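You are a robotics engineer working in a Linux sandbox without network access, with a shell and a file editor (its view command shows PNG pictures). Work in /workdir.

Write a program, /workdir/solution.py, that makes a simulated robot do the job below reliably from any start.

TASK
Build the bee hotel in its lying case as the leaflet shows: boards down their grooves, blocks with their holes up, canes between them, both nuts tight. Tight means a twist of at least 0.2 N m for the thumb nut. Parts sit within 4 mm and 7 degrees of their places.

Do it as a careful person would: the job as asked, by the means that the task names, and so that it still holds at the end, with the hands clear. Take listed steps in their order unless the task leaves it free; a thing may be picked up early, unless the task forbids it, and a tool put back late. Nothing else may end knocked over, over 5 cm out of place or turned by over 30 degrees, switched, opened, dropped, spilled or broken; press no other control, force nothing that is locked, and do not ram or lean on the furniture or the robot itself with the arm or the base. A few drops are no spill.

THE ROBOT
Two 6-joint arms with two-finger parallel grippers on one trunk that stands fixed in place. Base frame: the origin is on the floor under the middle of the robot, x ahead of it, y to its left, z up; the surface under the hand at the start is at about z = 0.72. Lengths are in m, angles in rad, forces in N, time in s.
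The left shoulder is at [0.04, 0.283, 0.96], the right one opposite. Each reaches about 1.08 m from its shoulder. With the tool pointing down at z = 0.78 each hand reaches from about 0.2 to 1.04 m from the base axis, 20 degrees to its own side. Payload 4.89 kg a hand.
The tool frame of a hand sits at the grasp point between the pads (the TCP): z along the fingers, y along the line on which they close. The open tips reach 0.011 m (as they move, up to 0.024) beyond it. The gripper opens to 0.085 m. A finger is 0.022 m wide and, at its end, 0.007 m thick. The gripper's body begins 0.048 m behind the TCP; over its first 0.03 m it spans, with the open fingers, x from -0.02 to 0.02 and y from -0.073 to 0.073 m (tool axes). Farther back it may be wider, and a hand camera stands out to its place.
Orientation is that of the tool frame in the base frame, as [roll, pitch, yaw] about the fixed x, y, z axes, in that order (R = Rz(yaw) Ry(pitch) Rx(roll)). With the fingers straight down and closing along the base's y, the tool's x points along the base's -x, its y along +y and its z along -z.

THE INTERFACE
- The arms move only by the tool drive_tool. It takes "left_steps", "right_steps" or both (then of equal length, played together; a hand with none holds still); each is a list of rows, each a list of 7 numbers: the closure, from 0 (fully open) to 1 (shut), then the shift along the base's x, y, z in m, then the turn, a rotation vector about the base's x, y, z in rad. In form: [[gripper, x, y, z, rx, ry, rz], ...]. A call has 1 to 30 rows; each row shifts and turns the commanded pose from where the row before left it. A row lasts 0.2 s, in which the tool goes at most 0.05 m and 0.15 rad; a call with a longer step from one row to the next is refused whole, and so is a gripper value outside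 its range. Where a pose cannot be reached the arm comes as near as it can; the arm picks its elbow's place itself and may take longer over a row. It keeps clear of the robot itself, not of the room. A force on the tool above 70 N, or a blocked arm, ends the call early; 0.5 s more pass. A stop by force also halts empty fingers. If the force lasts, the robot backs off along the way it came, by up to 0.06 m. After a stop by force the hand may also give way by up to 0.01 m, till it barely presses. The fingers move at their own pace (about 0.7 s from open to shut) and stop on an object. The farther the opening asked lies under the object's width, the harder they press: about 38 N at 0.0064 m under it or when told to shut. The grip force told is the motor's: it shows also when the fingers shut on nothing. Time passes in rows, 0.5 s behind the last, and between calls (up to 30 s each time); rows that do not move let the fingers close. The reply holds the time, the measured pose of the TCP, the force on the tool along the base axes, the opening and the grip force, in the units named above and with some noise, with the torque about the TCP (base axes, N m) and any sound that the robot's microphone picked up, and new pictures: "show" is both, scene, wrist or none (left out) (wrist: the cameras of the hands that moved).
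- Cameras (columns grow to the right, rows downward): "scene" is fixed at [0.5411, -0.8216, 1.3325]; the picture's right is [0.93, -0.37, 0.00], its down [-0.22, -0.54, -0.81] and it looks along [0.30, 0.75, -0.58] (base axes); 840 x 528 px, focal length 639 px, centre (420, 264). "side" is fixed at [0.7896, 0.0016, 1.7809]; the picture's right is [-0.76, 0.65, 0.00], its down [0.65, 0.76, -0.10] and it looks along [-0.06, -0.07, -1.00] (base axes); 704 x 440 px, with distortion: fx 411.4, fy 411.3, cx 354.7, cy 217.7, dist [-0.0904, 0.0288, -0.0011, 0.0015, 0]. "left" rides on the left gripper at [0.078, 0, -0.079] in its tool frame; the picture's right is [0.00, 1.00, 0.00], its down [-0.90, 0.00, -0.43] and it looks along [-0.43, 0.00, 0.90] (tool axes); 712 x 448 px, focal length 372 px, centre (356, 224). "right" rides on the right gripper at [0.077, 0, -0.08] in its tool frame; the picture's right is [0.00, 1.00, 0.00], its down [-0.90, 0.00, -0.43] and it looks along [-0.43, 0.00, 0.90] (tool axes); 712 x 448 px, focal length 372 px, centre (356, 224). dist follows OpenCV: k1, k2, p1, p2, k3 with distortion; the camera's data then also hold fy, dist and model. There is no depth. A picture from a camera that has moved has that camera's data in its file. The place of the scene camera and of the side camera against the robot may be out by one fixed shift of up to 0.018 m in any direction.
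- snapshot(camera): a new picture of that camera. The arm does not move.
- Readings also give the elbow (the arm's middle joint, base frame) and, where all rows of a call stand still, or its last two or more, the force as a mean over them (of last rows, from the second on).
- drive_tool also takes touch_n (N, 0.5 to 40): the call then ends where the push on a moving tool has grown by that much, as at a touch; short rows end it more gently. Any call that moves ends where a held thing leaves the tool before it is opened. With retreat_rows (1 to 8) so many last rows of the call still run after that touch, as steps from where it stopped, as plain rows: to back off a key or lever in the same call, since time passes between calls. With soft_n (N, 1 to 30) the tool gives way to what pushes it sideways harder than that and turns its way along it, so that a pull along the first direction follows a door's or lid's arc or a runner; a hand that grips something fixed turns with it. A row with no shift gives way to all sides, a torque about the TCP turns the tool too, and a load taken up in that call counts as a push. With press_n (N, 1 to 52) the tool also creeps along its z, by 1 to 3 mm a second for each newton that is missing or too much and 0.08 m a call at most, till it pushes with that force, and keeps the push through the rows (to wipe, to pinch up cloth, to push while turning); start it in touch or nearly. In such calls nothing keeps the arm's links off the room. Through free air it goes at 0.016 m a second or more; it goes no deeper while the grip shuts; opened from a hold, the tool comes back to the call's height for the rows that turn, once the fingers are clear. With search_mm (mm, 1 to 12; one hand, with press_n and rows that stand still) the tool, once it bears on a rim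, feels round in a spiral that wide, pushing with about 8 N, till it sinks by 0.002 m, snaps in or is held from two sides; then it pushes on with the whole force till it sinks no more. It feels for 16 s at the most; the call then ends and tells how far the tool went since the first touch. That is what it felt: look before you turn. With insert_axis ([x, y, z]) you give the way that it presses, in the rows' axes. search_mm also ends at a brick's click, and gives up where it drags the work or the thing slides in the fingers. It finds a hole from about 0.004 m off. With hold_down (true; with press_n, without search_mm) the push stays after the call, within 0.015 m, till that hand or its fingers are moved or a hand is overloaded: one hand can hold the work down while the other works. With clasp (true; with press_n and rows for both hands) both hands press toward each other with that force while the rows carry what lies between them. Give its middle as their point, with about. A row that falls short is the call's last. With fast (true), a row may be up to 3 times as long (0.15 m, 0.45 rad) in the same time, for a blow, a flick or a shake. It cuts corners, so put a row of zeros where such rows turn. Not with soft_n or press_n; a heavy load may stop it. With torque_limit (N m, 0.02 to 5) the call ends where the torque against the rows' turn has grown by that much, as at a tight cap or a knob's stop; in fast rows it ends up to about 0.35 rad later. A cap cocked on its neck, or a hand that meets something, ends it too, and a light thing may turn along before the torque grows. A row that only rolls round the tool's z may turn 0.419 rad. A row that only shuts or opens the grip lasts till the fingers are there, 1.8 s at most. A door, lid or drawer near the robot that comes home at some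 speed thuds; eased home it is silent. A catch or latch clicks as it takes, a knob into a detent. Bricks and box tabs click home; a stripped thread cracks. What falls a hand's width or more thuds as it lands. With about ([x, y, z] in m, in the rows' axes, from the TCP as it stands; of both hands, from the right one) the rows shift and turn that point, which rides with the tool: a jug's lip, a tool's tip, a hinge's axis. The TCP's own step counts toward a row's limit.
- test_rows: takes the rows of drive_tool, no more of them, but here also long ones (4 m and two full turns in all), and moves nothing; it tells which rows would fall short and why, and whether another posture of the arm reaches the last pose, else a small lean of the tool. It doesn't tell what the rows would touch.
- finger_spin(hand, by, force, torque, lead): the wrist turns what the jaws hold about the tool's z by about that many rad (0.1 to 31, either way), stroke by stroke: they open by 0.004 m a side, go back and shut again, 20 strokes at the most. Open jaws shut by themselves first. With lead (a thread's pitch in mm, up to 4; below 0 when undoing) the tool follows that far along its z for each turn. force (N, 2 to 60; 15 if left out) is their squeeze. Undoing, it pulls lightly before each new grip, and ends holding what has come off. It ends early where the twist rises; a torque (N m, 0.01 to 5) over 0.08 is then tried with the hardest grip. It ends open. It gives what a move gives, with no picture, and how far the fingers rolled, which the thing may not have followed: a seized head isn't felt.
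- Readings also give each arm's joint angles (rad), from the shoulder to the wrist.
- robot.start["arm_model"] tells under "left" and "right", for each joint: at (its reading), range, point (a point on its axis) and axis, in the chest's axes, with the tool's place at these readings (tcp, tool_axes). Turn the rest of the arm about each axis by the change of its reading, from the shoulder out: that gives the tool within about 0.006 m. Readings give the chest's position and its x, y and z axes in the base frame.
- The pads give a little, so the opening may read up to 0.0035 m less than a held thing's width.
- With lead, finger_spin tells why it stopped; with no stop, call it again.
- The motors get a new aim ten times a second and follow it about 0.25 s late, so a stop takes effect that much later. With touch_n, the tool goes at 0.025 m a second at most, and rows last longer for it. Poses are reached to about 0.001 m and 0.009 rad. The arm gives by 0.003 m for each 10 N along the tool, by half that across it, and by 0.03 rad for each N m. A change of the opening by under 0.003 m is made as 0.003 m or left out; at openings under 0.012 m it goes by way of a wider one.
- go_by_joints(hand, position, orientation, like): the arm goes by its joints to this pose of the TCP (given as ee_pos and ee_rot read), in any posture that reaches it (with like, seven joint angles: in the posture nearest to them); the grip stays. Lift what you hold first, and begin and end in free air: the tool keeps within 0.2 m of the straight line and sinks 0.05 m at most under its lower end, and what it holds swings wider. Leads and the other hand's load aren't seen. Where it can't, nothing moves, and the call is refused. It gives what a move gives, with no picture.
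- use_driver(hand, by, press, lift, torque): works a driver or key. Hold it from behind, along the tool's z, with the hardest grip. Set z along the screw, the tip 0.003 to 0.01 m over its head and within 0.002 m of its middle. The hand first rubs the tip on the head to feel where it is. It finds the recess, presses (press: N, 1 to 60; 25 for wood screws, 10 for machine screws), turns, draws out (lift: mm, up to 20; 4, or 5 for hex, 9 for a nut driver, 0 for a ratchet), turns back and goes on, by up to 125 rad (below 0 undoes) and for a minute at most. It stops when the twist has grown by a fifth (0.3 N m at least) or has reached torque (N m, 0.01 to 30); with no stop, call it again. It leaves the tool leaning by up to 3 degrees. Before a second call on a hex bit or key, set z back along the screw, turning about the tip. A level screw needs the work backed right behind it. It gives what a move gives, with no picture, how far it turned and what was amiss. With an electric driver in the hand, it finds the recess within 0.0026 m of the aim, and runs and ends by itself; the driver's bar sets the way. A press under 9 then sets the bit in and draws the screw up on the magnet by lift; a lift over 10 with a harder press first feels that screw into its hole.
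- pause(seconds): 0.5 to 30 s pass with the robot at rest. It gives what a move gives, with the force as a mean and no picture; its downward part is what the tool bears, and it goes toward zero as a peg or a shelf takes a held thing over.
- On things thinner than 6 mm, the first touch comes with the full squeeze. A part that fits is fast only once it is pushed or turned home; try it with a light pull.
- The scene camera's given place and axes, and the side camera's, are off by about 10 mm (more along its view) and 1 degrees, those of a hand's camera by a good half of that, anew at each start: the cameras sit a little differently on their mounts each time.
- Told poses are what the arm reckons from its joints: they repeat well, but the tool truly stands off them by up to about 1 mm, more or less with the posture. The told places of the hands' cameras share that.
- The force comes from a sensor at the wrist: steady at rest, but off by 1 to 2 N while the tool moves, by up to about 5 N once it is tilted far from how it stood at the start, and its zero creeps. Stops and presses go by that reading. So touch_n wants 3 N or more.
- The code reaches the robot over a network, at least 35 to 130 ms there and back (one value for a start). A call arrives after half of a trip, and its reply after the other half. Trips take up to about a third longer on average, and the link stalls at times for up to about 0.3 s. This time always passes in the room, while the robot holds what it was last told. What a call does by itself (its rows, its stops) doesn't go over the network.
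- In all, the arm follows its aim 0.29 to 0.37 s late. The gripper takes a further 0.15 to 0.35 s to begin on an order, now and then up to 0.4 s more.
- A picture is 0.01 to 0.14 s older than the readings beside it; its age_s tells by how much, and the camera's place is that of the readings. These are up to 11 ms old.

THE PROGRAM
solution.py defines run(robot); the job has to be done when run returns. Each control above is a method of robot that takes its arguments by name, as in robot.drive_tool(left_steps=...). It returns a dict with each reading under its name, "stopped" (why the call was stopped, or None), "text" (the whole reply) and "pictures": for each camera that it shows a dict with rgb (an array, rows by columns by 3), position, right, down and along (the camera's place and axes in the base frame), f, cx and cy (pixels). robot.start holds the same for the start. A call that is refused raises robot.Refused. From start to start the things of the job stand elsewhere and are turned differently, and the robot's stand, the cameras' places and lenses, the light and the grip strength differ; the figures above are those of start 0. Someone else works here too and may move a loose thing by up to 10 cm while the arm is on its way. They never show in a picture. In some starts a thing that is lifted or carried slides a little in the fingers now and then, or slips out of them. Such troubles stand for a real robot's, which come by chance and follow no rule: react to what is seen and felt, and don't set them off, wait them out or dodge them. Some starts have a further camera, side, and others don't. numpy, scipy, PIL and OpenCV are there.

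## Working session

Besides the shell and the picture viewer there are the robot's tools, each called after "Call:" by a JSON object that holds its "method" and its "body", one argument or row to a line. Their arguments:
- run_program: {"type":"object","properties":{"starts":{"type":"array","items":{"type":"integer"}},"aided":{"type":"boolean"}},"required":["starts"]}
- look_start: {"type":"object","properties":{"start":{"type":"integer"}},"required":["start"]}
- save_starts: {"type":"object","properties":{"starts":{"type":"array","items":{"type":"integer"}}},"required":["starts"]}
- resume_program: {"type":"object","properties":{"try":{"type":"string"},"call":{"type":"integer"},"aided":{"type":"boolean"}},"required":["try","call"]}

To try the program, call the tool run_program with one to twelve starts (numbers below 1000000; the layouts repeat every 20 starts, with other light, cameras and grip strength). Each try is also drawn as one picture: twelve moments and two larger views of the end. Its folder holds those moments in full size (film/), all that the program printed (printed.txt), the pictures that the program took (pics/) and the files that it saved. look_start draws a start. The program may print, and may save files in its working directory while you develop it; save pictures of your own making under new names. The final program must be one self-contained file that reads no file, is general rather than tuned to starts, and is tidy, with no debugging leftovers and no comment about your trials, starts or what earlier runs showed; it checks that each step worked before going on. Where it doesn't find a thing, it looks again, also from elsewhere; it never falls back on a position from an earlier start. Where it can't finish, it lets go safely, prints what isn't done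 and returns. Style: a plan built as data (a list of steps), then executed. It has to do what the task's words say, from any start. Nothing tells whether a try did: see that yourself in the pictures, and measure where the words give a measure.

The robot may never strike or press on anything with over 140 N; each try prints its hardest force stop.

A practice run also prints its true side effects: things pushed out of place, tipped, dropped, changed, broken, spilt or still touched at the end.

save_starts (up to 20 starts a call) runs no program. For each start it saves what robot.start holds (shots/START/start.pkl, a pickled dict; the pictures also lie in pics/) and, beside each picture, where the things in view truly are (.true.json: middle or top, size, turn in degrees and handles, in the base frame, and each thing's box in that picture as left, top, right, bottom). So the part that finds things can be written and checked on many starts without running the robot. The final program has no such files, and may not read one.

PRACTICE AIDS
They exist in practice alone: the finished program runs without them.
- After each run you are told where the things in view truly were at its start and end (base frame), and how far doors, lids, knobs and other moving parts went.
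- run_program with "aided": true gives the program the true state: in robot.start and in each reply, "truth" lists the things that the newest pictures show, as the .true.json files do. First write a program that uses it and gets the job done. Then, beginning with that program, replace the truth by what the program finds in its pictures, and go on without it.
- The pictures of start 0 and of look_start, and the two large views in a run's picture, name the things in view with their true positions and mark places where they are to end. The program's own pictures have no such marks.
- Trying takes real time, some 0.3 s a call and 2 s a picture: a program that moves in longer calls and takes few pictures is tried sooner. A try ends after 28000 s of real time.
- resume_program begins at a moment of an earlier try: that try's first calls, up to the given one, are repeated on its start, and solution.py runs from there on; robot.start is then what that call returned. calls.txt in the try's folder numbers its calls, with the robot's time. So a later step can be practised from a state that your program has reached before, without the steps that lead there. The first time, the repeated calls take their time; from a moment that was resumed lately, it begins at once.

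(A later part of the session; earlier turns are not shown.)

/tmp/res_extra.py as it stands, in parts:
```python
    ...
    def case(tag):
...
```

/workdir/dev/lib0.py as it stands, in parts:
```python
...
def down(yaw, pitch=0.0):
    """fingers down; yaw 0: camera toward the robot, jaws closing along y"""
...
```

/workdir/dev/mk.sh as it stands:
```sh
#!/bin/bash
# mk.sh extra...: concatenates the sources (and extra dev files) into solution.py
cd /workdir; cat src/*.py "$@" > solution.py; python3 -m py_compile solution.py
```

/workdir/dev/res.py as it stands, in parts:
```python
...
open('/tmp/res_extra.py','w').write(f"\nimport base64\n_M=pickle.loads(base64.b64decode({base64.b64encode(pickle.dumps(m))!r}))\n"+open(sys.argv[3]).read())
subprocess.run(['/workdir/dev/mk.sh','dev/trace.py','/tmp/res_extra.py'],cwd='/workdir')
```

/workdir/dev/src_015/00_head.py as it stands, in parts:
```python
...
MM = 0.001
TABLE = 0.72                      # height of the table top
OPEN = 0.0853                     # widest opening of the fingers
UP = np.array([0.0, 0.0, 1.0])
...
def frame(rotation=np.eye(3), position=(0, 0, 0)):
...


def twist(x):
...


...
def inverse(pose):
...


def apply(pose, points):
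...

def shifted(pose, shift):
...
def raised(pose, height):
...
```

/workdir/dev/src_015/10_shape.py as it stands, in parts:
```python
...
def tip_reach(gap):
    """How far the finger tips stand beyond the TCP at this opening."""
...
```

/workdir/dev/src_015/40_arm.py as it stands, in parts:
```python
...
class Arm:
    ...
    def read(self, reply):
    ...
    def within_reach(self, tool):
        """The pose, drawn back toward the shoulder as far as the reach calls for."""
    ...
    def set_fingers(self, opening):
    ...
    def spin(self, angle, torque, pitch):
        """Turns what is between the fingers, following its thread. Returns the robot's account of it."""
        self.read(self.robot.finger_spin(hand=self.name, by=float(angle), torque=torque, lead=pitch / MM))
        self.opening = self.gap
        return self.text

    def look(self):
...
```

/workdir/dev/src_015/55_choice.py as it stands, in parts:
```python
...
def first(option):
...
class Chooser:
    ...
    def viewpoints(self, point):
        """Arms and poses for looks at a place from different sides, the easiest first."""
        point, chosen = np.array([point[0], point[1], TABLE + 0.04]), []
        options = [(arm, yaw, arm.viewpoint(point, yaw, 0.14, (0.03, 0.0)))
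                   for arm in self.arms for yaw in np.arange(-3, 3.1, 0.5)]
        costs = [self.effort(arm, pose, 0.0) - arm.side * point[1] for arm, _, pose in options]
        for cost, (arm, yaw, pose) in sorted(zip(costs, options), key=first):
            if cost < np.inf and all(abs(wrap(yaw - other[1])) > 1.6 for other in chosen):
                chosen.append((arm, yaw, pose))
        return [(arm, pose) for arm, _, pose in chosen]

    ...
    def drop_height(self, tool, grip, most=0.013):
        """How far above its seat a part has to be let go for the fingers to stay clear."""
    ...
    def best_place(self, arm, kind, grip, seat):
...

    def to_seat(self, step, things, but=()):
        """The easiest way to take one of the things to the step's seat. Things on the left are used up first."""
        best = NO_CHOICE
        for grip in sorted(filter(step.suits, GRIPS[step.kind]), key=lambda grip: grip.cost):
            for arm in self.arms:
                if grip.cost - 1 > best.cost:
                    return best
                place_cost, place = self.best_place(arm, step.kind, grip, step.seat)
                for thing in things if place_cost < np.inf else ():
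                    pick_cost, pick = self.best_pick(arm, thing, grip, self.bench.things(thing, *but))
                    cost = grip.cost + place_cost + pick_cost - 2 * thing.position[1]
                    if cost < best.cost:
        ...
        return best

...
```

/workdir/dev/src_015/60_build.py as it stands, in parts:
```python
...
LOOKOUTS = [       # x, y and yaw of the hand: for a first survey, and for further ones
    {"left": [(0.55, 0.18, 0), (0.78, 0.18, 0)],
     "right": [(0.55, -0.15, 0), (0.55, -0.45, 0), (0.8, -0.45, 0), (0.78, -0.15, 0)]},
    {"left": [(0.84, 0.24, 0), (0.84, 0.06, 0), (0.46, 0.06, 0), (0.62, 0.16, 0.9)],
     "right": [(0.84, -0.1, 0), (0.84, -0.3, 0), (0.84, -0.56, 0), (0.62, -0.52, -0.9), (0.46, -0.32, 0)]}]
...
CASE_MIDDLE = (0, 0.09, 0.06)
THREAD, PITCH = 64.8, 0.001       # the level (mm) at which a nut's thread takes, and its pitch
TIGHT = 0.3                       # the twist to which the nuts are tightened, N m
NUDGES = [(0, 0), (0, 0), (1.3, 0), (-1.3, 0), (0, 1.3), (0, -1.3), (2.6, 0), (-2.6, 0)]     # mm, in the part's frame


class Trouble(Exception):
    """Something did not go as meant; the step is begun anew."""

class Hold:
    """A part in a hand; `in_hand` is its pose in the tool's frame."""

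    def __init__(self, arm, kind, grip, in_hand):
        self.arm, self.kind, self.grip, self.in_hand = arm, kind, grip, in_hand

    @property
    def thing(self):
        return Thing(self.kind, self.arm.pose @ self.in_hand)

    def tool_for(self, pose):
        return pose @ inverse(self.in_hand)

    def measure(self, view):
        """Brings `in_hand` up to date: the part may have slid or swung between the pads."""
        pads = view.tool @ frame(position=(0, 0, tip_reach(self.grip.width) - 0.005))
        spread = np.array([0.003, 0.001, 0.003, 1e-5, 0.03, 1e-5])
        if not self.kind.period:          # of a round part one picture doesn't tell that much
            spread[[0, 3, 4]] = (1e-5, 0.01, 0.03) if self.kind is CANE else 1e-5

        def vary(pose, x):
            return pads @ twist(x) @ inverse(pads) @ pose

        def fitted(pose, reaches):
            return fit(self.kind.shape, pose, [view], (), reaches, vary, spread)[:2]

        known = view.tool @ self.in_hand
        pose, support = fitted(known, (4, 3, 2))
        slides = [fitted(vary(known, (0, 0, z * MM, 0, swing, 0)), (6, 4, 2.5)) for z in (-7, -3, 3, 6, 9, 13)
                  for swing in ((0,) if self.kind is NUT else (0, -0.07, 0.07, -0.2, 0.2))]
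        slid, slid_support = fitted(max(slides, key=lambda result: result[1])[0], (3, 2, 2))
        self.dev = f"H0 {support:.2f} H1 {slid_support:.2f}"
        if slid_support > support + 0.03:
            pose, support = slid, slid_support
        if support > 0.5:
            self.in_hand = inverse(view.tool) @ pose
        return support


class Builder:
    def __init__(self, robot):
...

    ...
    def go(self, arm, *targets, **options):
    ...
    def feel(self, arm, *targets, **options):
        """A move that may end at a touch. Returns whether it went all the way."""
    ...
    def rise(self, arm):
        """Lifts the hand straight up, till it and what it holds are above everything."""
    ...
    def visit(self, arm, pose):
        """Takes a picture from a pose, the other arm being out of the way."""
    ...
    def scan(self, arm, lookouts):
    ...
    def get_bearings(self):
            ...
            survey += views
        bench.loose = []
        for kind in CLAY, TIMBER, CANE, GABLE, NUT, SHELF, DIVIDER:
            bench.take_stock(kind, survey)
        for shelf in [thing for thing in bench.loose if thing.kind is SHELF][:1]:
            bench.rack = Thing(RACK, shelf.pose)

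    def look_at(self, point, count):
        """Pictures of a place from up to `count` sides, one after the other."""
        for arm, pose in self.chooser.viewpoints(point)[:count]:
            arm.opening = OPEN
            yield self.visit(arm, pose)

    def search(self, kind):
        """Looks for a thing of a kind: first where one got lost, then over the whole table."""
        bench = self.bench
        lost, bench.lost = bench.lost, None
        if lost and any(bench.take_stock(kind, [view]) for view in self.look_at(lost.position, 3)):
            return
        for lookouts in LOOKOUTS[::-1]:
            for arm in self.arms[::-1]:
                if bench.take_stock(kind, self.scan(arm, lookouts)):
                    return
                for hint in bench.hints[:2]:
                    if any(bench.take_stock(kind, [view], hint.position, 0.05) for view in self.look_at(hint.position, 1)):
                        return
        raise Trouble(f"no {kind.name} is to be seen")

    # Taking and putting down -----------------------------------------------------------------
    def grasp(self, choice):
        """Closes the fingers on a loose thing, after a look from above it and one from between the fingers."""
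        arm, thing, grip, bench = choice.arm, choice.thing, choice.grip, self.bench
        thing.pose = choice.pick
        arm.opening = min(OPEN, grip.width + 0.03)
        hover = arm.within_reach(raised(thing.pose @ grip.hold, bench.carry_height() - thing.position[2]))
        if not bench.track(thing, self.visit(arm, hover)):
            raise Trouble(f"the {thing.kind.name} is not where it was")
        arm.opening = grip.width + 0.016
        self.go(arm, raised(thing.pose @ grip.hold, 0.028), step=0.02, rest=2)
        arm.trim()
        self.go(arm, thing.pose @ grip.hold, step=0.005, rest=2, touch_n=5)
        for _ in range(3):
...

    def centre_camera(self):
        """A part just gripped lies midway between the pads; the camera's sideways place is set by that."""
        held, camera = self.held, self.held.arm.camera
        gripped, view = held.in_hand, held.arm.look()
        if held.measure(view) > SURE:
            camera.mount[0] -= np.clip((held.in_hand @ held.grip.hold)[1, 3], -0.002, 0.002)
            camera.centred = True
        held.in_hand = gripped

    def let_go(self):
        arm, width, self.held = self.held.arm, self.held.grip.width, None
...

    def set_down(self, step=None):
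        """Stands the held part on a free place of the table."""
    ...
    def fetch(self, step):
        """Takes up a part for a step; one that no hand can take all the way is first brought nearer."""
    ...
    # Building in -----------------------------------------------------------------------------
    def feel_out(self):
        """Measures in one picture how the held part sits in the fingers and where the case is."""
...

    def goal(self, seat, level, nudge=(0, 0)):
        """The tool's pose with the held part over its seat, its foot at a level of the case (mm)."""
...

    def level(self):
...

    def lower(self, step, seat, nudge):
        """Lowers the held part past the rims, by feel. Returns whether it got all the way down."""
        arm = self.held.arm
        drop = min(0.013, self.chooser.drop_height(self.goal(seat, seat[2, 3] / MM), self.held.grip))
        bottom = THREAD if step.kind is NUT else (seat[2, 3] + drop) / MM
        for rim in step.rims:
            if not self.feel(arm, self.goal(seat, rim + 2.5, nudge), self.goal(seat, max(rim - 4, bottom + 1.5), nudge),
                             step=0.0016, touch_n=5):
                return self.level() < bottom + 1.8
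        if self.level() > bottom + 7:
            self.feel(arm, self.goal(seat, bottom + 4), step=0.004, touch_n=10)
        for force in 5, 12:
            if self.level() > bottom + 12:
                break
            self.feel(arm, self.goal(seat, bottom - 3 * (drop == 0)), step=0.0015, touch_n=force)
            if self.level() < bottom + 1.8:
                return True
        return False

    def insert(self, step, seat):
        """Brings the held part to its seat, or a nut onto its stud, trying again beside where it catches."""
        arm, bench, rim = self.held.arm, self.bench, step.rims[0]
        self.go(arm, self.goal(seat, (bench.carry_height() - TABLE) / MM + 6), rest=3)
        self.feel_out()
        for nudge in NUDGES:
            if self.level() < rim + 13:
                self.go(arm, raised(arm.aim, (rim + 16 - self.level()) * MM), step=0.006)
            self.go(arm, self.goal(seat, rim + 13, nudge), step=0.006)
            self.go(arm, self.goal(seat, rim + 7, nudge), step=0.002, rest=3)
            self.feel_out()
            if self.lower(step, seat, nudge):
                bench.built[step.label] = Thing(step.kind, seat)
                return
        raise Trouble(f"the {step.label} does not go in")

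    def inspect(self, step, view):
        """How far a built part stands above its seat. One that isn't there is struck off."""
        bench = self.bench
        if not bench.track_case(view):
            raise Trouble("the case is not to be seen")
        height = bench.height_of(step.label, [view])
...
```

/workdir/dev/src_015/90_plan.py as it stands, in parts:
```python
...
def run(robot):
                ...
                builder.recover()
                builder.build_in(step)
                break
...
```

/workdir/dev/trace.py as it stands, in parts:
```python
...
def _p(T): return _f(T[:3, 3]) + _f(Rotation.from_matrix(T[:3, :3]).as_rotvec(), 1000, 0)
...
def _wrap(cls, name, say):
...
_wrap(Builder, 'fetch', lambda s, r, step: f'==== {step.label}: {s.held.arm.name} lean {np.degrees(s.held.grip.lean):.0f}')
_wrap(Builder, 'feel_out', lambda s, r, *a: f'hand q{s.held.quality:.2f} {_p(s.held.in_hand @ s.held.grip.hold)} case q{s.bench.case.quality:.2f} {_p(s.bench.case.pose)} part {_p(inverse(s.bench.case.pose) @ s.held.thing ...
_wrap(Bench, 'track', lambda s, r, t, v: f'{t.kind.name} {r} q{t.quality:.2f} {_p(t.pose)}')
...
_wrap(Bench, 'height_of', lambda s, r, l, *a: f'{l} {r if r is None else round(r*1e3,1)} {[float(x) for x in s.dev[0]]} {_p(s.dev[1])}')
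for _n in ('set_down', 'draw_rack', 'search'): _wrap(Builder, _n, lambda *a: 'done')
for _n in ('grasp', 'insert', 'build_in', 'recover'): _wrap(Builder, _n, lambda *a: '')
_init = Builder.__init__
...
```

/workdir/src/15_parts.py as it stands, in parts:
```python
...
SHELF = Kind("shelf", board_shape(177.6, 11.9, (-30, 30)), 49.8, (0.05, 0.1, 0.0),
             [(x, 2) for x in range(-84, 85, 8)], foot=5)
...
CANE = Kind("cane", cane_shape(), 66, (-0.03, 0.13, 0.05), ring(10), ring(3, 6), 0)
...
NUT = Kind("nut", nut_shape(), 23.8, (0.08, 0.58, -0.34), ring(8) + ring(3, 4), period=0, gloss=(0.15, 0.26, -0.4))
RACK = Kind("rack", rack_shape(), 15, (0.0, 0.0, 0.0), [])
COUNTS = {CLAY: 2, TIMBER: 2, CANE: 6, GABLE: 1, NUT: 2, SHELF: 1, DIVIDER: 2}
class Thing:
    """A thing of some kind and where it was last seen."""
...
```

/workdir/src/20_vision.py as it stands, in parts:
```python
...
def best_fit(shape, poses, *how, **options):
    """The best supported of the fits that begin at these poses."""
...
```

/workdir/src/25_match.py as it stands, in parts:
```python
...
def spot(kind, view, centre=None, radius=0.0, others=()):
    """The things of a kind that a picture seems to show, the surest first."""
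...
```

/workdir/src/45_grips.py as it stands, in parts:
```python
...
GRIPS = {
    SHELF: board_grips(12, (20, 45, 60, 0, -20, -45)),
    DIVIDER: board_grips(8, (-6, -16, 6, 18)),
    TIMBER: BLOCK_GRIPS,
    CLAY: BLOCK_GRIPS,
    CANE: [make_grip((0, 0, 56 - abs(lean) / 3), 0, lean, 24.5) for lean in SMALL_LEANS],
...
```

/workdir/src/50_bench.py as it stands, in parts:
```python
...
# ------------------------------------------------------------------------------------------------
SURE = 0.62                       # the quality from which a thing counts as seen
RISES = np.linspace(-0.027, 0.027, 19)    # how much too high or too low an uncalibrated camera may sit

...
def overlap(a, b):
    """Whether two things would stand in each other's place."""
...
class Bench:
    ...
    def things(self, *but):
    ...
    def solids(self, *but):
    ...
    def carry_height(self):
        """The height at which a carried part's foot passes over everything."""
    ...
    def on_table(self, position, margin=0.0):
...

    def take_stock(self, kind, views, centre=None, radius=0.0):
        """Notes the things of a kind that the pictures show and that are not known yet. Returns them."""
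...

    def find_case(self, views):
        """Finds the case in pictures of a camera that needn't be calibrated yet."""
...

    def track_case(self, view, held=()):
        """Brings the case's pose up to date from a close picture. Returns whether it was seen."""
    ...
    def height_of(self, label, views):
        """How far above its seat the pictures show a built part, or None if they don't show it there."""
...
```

```bash
cd /workdir && python - <<'EOF'
def sub(p,a,b):
    s=open(p).read(); assert s.count(a)==1,(p,a,s.count(a)); open(p,'w').write(s.replace(a,b))
def between(p,a,b,new):
    s=open(p).read(); i=s.index(a); j=s.index(b,i) if b else len(s); open(p,'w').write(s[:i]+new+s[j:])
between('src/50_bench.py','    def take_stock(','    def find_case(','''    def missing(self, kind):
        return COUNTS[kind] - sum(thing.kind is kind for thing in self.things())

    def take_stock(self, kind, views, centre=None, radius=0.0):
        """Notes the things of a kind that the pictures show and that are not known yet. Returns them.

        What only one picture shows, and not well, is kept as a hint.
        """
        sightings = [[thing for thing in spot(kind, view, centre, radius, self.solids()) if thing.quality > FAINT]
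                     for view in views]
        earlier, self.hints, new = [hint for hint in self.hints if hint.kind is kind], [], []
        for thing in sorted(sum(sightings, []), key=lambda thing: -thing.quality):
            if (self.missing(kind) and self.on_table(thing.position, -0.03)
                    and not any(overlap(thing, other) for other in self.things(self.rack) + self.hints)):
                witnesses = sum(any(np.linalg.norm(other.position - thing.position) < 0.006 for other in found)
                                for found in [*sightings, earlier])
                if thing.quality > (SURE if witnesses > 1 else PLAIN):
                    self.loose.append(thing)
                    new.append(thing)
                else:
                    self.hints.append(thing)
        return new

''')
sub('src/50_bench.py','''SURE = 0.62                       # the quality from which a thing counts as seen
''','''FAINT, SURE, PLAIN = 0.42, 0.62, 0.78     # grades of the quality with which a thing is seen
''')
sub('src/55_choice.py','point, chosen = np.array([point[0], point[1], TABLE + 0.04]), []','point, chosen = np.array([min(point[0], 0.9), point[1], TABLE + 0.04]), []')
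sub('src/55_choice.py','''    def to_seat(self, step, things, but=()):''','''    def at_seat(self, step):
        """The arm and the tool's pose with which a part that is in its seat would be held."""
        grip = min(filter(step.suits, GRIPS[step.kind]), key=lambda grip: grip.cost)
        options = [(*self.best_place(arm, step.kind, grip, step.seat), arm) for arm in self.arms]
        cost, place, arm = min(options, key=lambda option: option[0] + np.linalg.norm(option[2].pose[:3, 3] - self.bench.case.position))
        return (arm, self.bench.case.pose @ place @ grip.hold) if cost < np.inf else (None, None)

    def to_seat(self, step, things, but=()):''')

between('src/60_build.py','class Hold:','class Builder:','''class Hold:
    """A part in a hand. `in_hand` is its pose in the tool's frame, and `gripped` what that was at first."""

    def __init__(self, arm, kind, grip, in_hand):
        self.arm, self.kind, self.grip, self.in_hand, self.gripped = arm, kind, grip, in_hand, in_hand

    @property
    def thing(self):
        return Thing(self.kind, self.arm.pose @ self.in_hand)

    def tool_for(self, pose):
        return pose @ inverse(self.in_hand)

    def fitted(self, view, in_hand, starts, reaches):
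        """The part's best fitting pose in the tool's frame and its support, from some twists about the pads."""
        pads = view.tool @ frame(position=(0, 0, tip_reach(self.grip.width) - 0.005))
        spread = np.array([0.003, 0.001, 0.003, 1e-5, 0.03, 1e-5])
        if not self.kind.period:          # of a round part one picture doesn't tell that much
            spread[[0, 3, 4]] = (1e-5, 0.01, 0.02) if self.kind is CANE else 1e-5

        def vary(pose, x):
            return pads @ twist(x) @ inverse(pads) @ pose

        poses = [vary(view.tool @ in_hand, np.array(x, float)) for x in starts]
        pose, support, _ = best_fit(self.kind.shape, poses, [view], (), reaches, vary, spread)
        return inverse(view.tool) @ pose, support

    def measure(self, view):
        """Brings `in_hand` up to date: the part may have slid or swung between the pads."""
        still = [np.zeros(6)]
        swings = (0, -0.07, 0.07, -0.2, 0.2) if self.kind.period else (0, -0.06, 0.06) if self.kind is CANE else (0,)
        slides = [(0, 0, z * MM, 0, swing, 0) for z in (0, 3, 6, 9, 13) for swing in swings]
        pose, support = self.fitted(view, self.in_hand, still, (4, 3, 2))
        slid, slid_support = self.fitted(view, self.fitted(view, self.gripped, slides, (6, 4, 2.5))[0], still, (3, 2, 2))
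        self.dev = f"H0 {support:.2f} H1 {slid_support:.2f}"
        risen = (slid @ self.grip.hold)[2, 3] < (self.gripped @ self.grip.hold)[2, 3] - 0.0015
        if slid_support > support + (0.07 if self.kind is CANE else 0.03) and not risen:
            pose, support = slid, slid_support
        if support > 0.5:
            self.in_hand = pose
        return support


''')
between('src/60_build.py','        bench.loose = []\n','    # Taking and putting down','''        bench.loose = []
        for kind in COUNTS:
            self.take_stock(kind, survey)
        for shelf in [thing for thing in bench.loose if thing.kind is SHELF][:1]:
            bench.rack = Thing(RACK, shelf.pose)

    def look_at(self, point, count):
        """Pictures of a place from up to `count` sides, one after the other."""
        for arm, pose in self.chooser.viewpoints(point)[:count]:
            arm.opening = OPEN
            yield self.visit(arm, pose)

    def take_stock(self, kind, views):
        """Notes the things of a kind in these pictures, with a closer look at doubtful ones. Returns them."""
        bench = self.bench
        new = bench.take_stock(kind, views)
        for hint in bench.hints[:3]:
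            if bench.missing(kind):
                bench.hints = [hint]
                new += bench.take_stock(kind, list(self.look_at(hint.position, 1)), hint.position, 0.02)
        return new

    def search(self, kind):
        """Looks for a thing of a kind: first where one got lost, then over the whole table."""
        bench = self.bench
        lost, bench.lost = bench.lost, None
        if lost and any(bench.take_stock(kind, [view]) for view in self.look_at(lost.position, 3)):
            return
        for lookouts in LOOKOUTS[::-1]:
            for arm in self.arms[::-1]:
                if self.take_stock(kind, self.scan(arm, lookouts)):
                    return
        raise Trouble(f"no {kind.name} is to be seen")

    def see_case(self, arm):
        """A picture from where the hand is, by which the case's pose has been brought up to date."""
        view = arm.look()
        if self.held:
            self.held.quality = self.held.measure(view)
        if not self.bench.track_case(view, [self.held.thing] if self.held else []):
            raise Trouble("the case is not to be seen")
        return view

    def find_case_again(self):
        bench = self.bench
        if not any(bench.track_case(view) for view in self.look_at(apply(bench.case.pose, CASE_MIDDLE), 3)):
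            raise Trouble("the case is not to be seen")

''')
between('src/60_build.py','    def centre_camera(','    def let_go(','''    def centre_camera(self):
        """A part just gripped lies midway between the pads; the camera's sideways place is set by that."""
        held, camera = self.held, self.held.arm.camera
        starts = [(0, y * MM, 0, 0, 0, 0) for y in (0, -0.8, 0.8, -1.6, 1.6)]
        in_hand, support = held.fitted(held.arm.look(), held.in_hand, starts, (3, 2, 2))
        if support > SURE:
            camera.mount[0] -= np.clip((in_hand @ held.grip.hold)[1, 3], -0.002, 0.002)
            camera.centred = True

''')
between('src/60_build.py','    def feel_out(','    def goal(','')
between('src/60_build.py','    def lower(',None,'''    def lower(self, step, seat, nudge):
        """Lowers the held part past the rims, by feel. Returns whether it got far enough down to be let go."""
        arm = self.held.arm
        drop = min(0.013, self.chooser.drop_height(self.goal(seat, seat[2, 3] / MM), self.held.grip))
        bottom = THREAD if step.kind is NUT else (seat[2, 3] + drop) / MM
        deep = min(bottom + 12, step.rims[-1] - 2)
        for rim in step.rims:
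            if not self.feel(arm, self.goal(seat, rim + 2.5, nudge), self.goal(seat, max(rim - 4, bottom + 1.5), nudge),
                             step=0.0016, touch_n=5):
                return self.level() < deep
        if self.level() > bottom + 7:
            self.feel(arm, self.goal(seat, bottom + 4), step=0.004, touch_n=10)
        for force in 5, 12:
            if bottom + 1.8 < self.level() < bottom + 12 or force == 5:
                self.feel(arm, self.goal(seat, bottom - 3 * (drop == 0)), step=0.0015, touch_n=force)
        return self.level() < deep

    def insert(self, step, seat):
        """Brings the held part to its seat, or a nut onto its stud, trying again beside where it catches."""
        arm, bench, rim = self.held.arm, self.bench, step.rims[0]
        self.go(arm, self.goal(seat, (bench.carry_height() - TABLE) / MM + 6), rest=3)
        self.see_case(arm)
        for nudge in NUDGES:
            if self.level() < rim + 13:
                self.go(arm, raised(arm.aim, (rim + 16 - self.level()) * MM), step=0.006)
            self.go(arm, self.goal(seat, rim + 13, nudge), step=0.006)
            self.go(arm, self.goal(seat, rim + 7, nudge), step=0.002, rest=3)
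            self.see_case(arm)
            if self.lower(step, seat, nudge):
                bench.built[step.label] = Thing(step.kind, seat)
                return
        raise Trouble(f"the {step.label} does not go in")

    def inspect(self, step, arm):
        """How far a built part stands above its seat; in doubt it is also looked at from the side."""
        bench = self.bench
        self.go(arm, rest=2)
        views = [self.see_case(arm)]
        height = bench.height_of(step.label, views)
        if height is None or height > SEATED:
            side = arm.aim[:3, 1] * [1, 1, 0]
            side *= np.sign(side @ (arm.root - arm.aim[:3, 3]))
            self.go(arm, arm.within_reach(shifted(arm.aim, 0.07 * side + 0.03 * UP)), rest=3)
            height = bench.height_of(step.label, [*views, self.see_case(arm)])
        if height is None:
            bench.lost = Thing(step.kind, bench.case.pose @ bench.built.pop(step.label).pose)
            raise Trouble(f"the {step.label} is not in its place")
        return height

    def go_over(self, step, opening):
        """Brings an empty hand above a built part. Returns the arm and the tool's rotation."""
        arm, tool = self.chooser.at_seat(step)
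        if arm is None:
            raise Trouble(f"the {step.label} is out of reach")
        arm.opening = opening
        self.bench.track_case(self.visit(arm, raised(tool, self.bench.carry_height() + 0.03 - tool[2, 3])))
        return arm, tool[:3, :3]

    def tips_over(self, step, rotation, opening, level):
        """The tool's pose with the finger tips over a part's seat, at a level of the case (mm)."""
        tips = apply(self.bench.case.pose, (*step.seat[:2, 3], level * MM))
        return frame(rotation, tips - tip_reach(opening) * rotation[:, 2])

    def press_home(self, step, height):
        """Presses a part that stands too high down with the shut fingers."""
        arm, rotation = self.go_over(step, 0.0)
        top = (step.seat[2, 3] + step.kind.height) / MM
        self.go(arm, self.tips_over(step, rotation, 0.0, top + height / MM + 8), step=0.01, touch_n=5)
        self.feel(arm, self.tips_over(step, rotation, 0.0, top - 3), step=0.002, touch_n=15)
        self.rise(arm)
        return arm

    def screw_down(self, step, arm, rotation):
        """Turns a nut that is on its stud till it is tight."""
        opening = 0.034
        for turns in 3, 3, 2, 2:
            arm.opening = opening
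            target = self.tips_over(step, rotation, opening, SPINNING_LEVEL)
            self.go(arm, raised(target, 0.004), step=0.006, touch_n=5)
            self.go(arm, target, step=0.002, rest=2)
            if arm.spin(2 * np.pi * turns, TIGHT, PITCH):
                self.rise(arm)
                return
            self.see_case(arm)
            rotation = arm.aim[:3, :3]
        self.rise(arm)
        self.inspect(step, arm)
        raise Trouble(f"the {step.label} does not get tight")

    def recover(self):
        """Puts down what is held and brings the hands above the work."""
        if self.held:
            self.rise(self.held.arm)
            self.set_down()
        for arm in self.arms:
            if arm.pose[2, 3] - 0.03 < self.bench.carry_height():
                arm.set_fingers(min(OPEN, arm.gap + 0.006))
                self.rise(arm)
        if not self.bench.case.quality:
            self.find_case_again()

    def build_in(self, step):
        """Puts a part in its place and makes sure that it sits there."""
        if step.label in self.bench.built:
            arm, _ = self.go_over(step, OPEN)
        else:
            self.insert(step, self.fetch(step))
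            arm = self.held.arm
            self.let_go()
        height = self.inspect(step, arm)
        if height > SEATED:
            height = self.inspect(step, self.press_home(step, height))
        if height > SEATED + 0.001:
            part = self.bench.built.pop(step.label)
            self.bench.loose.append(Thing(step.kind, raised(self.bench.case.pose @ part.pose, height)))
            raise Trouble(f"the {step.label} does not go down")

    def screw_on(self, step):
        """Puts a nut on its stud, tightens it and makes sure that it is down."""
        if step.label in self.bench.built:
            arm, rotation = self.go_over(step, 0.034)
        else:
            self.insert(step, self.fetch(step))
            arm, self.held = self.held.arm, None
            arm.spin(2 * np.pi, TIGHT, PITCH)
            self.see_case(arm)
            rotation = arm.aim[:3, :3]
        self.screw_down(step, arm, rotation)
        if self.inspect(step, arm) > SEATED:
            raise Trouble(f"the {step.label} is tight but not down")


''')
sub('src/60_build.py','''NUDGES = [(0, 0), (0, 0), (1.3, 0), (-1.3, 0), (0, 1.3), (0, -1.3), (2.6, 0), (-2.6, 0)]     # mm, in the part's frame
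''','''SPINNING_LEVEL = 77.5             # the level (mm) at which the finger tips turn freely round a nut
SEATED = 0.0025                   # how high above its seat a part may be seen to stand
NUDGES = [(0, 0), (0, 0), (1.3, 0), (-1.3, 0), (0, 1.3), (0, -1.3)]     # mm, in the part's frame
''')
sub('src/40_arm.py','''following its thread. Returns the robot's account of it."""''','''following its thread. Returns whether it got tight."""''')
sub('src/40_arm.py','''        self.opening = self.gap
        return self.text
''','''        self.opening = self.gap
        return "torque asked for" in self.text
''')
sub('src/90_plan.py','builder.build_in(step)','builder.screw_on(step) if step.kind is NUT else builder.build_in(step)')
sub('dev/trace.py',"_wrap(Builder, 'feel_out', lambda s, r, *a: f'hand q{s.held.quality:.2f} {_p(s.held.in_hand @ s.held.grip.hold)} case q{s.bench.case.quality:.2f} {_p(s.bench.case.pose)} part {_p(inverse(s.bench.case.pose) @ s.held.thing.pose)}')",
"_wrap(Builder, 'see_case', lambda s, r, *a: f'case q{s.bench.case.quality:.2f} {_p(s.bench.case.pose)}' + (f' hand q{s.held.quality:.2f} {_p(s.held.in_hand @ s.held.grip.hold)} part {_p(inverse(s.bench.case.pose) @ s.held.thing.pose)}' if s.held else ''))")
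sub('dev/trace.py',"('grasp', 'insert', 'build_in', 'recover')","('grasp', 'insert', 'build_in', 'recover', 'screw_on')")
sub('dev/trace.py',"('set_down', 'draw_rack', 'search')","('set_down', 'draw_rack', 'search', 'press_home', 'find_case_again')")
EOF
dev/mk.sh dev/trace.py; grep -h "finger_spin" runs/014_start54/log.txt runs/013_start54/log.txt runs/015_start20[0-3]/log.txt | cut -c1-520 | head -12
```

```text
[ 439  902.7] finger_spin {'hand': 'right', 'by': 3.0, 'force': 15, 'torque': 0.15, 'lead': 1.0} (810.3 -191.9 818.3) F (-0.1 0.3 0.8) M (-0.05 0.01 -0.01) g 0.0384 j6 0.239 | fingers rolled: 0.0 / strokes: 2 / stopped: the twist at the wrist rose to the torque asked for
[ 441  916.0] finger_spin {'hand': 'right', 'by': 3.0, 'force': 15, 'torque': 0.3, 'lead': 1.0} (810.3 -191.8 818.3) F (-0.7 0.0 0.8) M (0.01 -0.07 -0.02) g 0.0384 j6 0.442 | fingers rolled: 0.0 / strokes: 2 / stopped: the twist at the wrist rose to the torque asked for
[ 424  713.7] finger_spin {'hand': 'right', 'by': 6.28, 'force': 15, 'torque': 0.07, 'lead': 1.0} (810.8 -191.9 822.9) F (-0.3 0.9 0.4) M (-0.15 -0.01 -0.02) g 0.0388 j6 0.091 | fingers rolled: 6.283 / strokes: 4
[ 426  747.0] finger_spin {'hand': 'right', 'by': 6.28, 'force': 15, 'torque': 0.07, 'lead': 1.0} (810.4 -191.8 821.4) F (-0.8 1.0 0.7) M (-0.14 -0.07 -0.02) g 0.0388 j6 0.084 | fingers rolled: 6.283 / strokes: 4
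[ 428  779.4] finger_spin {'hand': 'right', 'by': 6.28, 'force': 15, 'torque': 0.07, 'lead': 1.0} (810.3 -191.5 820.4) F (-0.5 0.1 0.6) M (-0.01 -0.02 -0.02) g 0.0388 j6 0.08 | fingers rolled: 6.283 / strokes: 4
[ 430  812.6] finger_spin {'hand': 'right', 'by': 6.28, 'force': 15, 'torque': 0.07, 'lead': 1.0} (810.5 -191.9 819.5) F (-0.2 0.7 1.1) M (-0.12 0.02 -0.02) g 0.0384 j6 0.072 | fingers rolled: 6.283 / strokes: 4
[ 432  844.8] finger_spin {'hand': 'right', 'by': 6.28, 'force': 15, 'torque': 0.07, 'lead': 1.0} (811.1 -191.6 818.6) F (-0.4 0.3 0.6) M (-0.05 -0.02 -0.03) g 0.0384 j6 0.065 | fingers rolled: 6.283 / strokes: 4
[ 434  877.0] finger_spin {'hand': 'right', 'by': 6.28, 'force': 15, 'torque': 0.07, 'lead': 1.0} (810.3 -192.0 818.1) F (-0.1 -0.2 0.7) M (0.04 0.03 -0.02) g 0.0384 j6 0.058 | fingers rolled: 6.283 / strokes: 4
[ 436  889.7] finger_spin {'hand': 'right', 'by': 6.28, 'force': 15, 'torque': 0.07, 'lead': 1.0} (810.3 -192.1 818.2) F (-0.6 0.5 1.0) M (-0.08 -0.06 -0.01) g 0.0384 j6 0.136 | fingers rolled: 0.0 / strokes: 2 / stopped: the twist at the wrist rose to the torque asked for
[ 406  695.6] finger_spin {'hand': 'right', 'by': 6.283185307179586, 'torque': 0.3, 'lead': 1.0} (833.9 -59.6 824.0) F (0.1 -0.1 0.9) M (0.03 0.01 -0.02) g 0.0384 j6 -0.124 | fingers rolled: 6.283 / strokes: 4
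[ 409  762.8] finger_spin {'hand': 'right', 'by': 18.84955592153876, 'torque': 0.3, 'lead': 1.0} (832.7 -59.2 821.7) F (0.2 0.5 1.1) M (-0.05 0.01 -0.03) g 0.0384 j6 2.665 | fingers rolled: 18.5 / strokes: 7
[ 412  833.3] finger_spin {'hand': 'right', 'by': 18.84955592153876, 'torque': 0.3, 'lead': 1.0} (832.9 -59.1 818.8) F (0.2 -0.2 0.5) M (0.07 0.01 -0.02) g 0.0384 j6 0.117 | fingers rolled: 12.968 / strokes: 7 / stopped: the twist at the wrist rose to the torque asked for
```

```bash
cd /workdir && sed -i 's/opening = 0.034/opening = 0.038/; s/self.go_over(step, 0.034)/self.go_over(step, 0.038)/' src/60_build.py && dev/mk.sh dev/trace.py && python -m pyflakes solution.py 2>/dev/null | head
```

```text
(no output)
```

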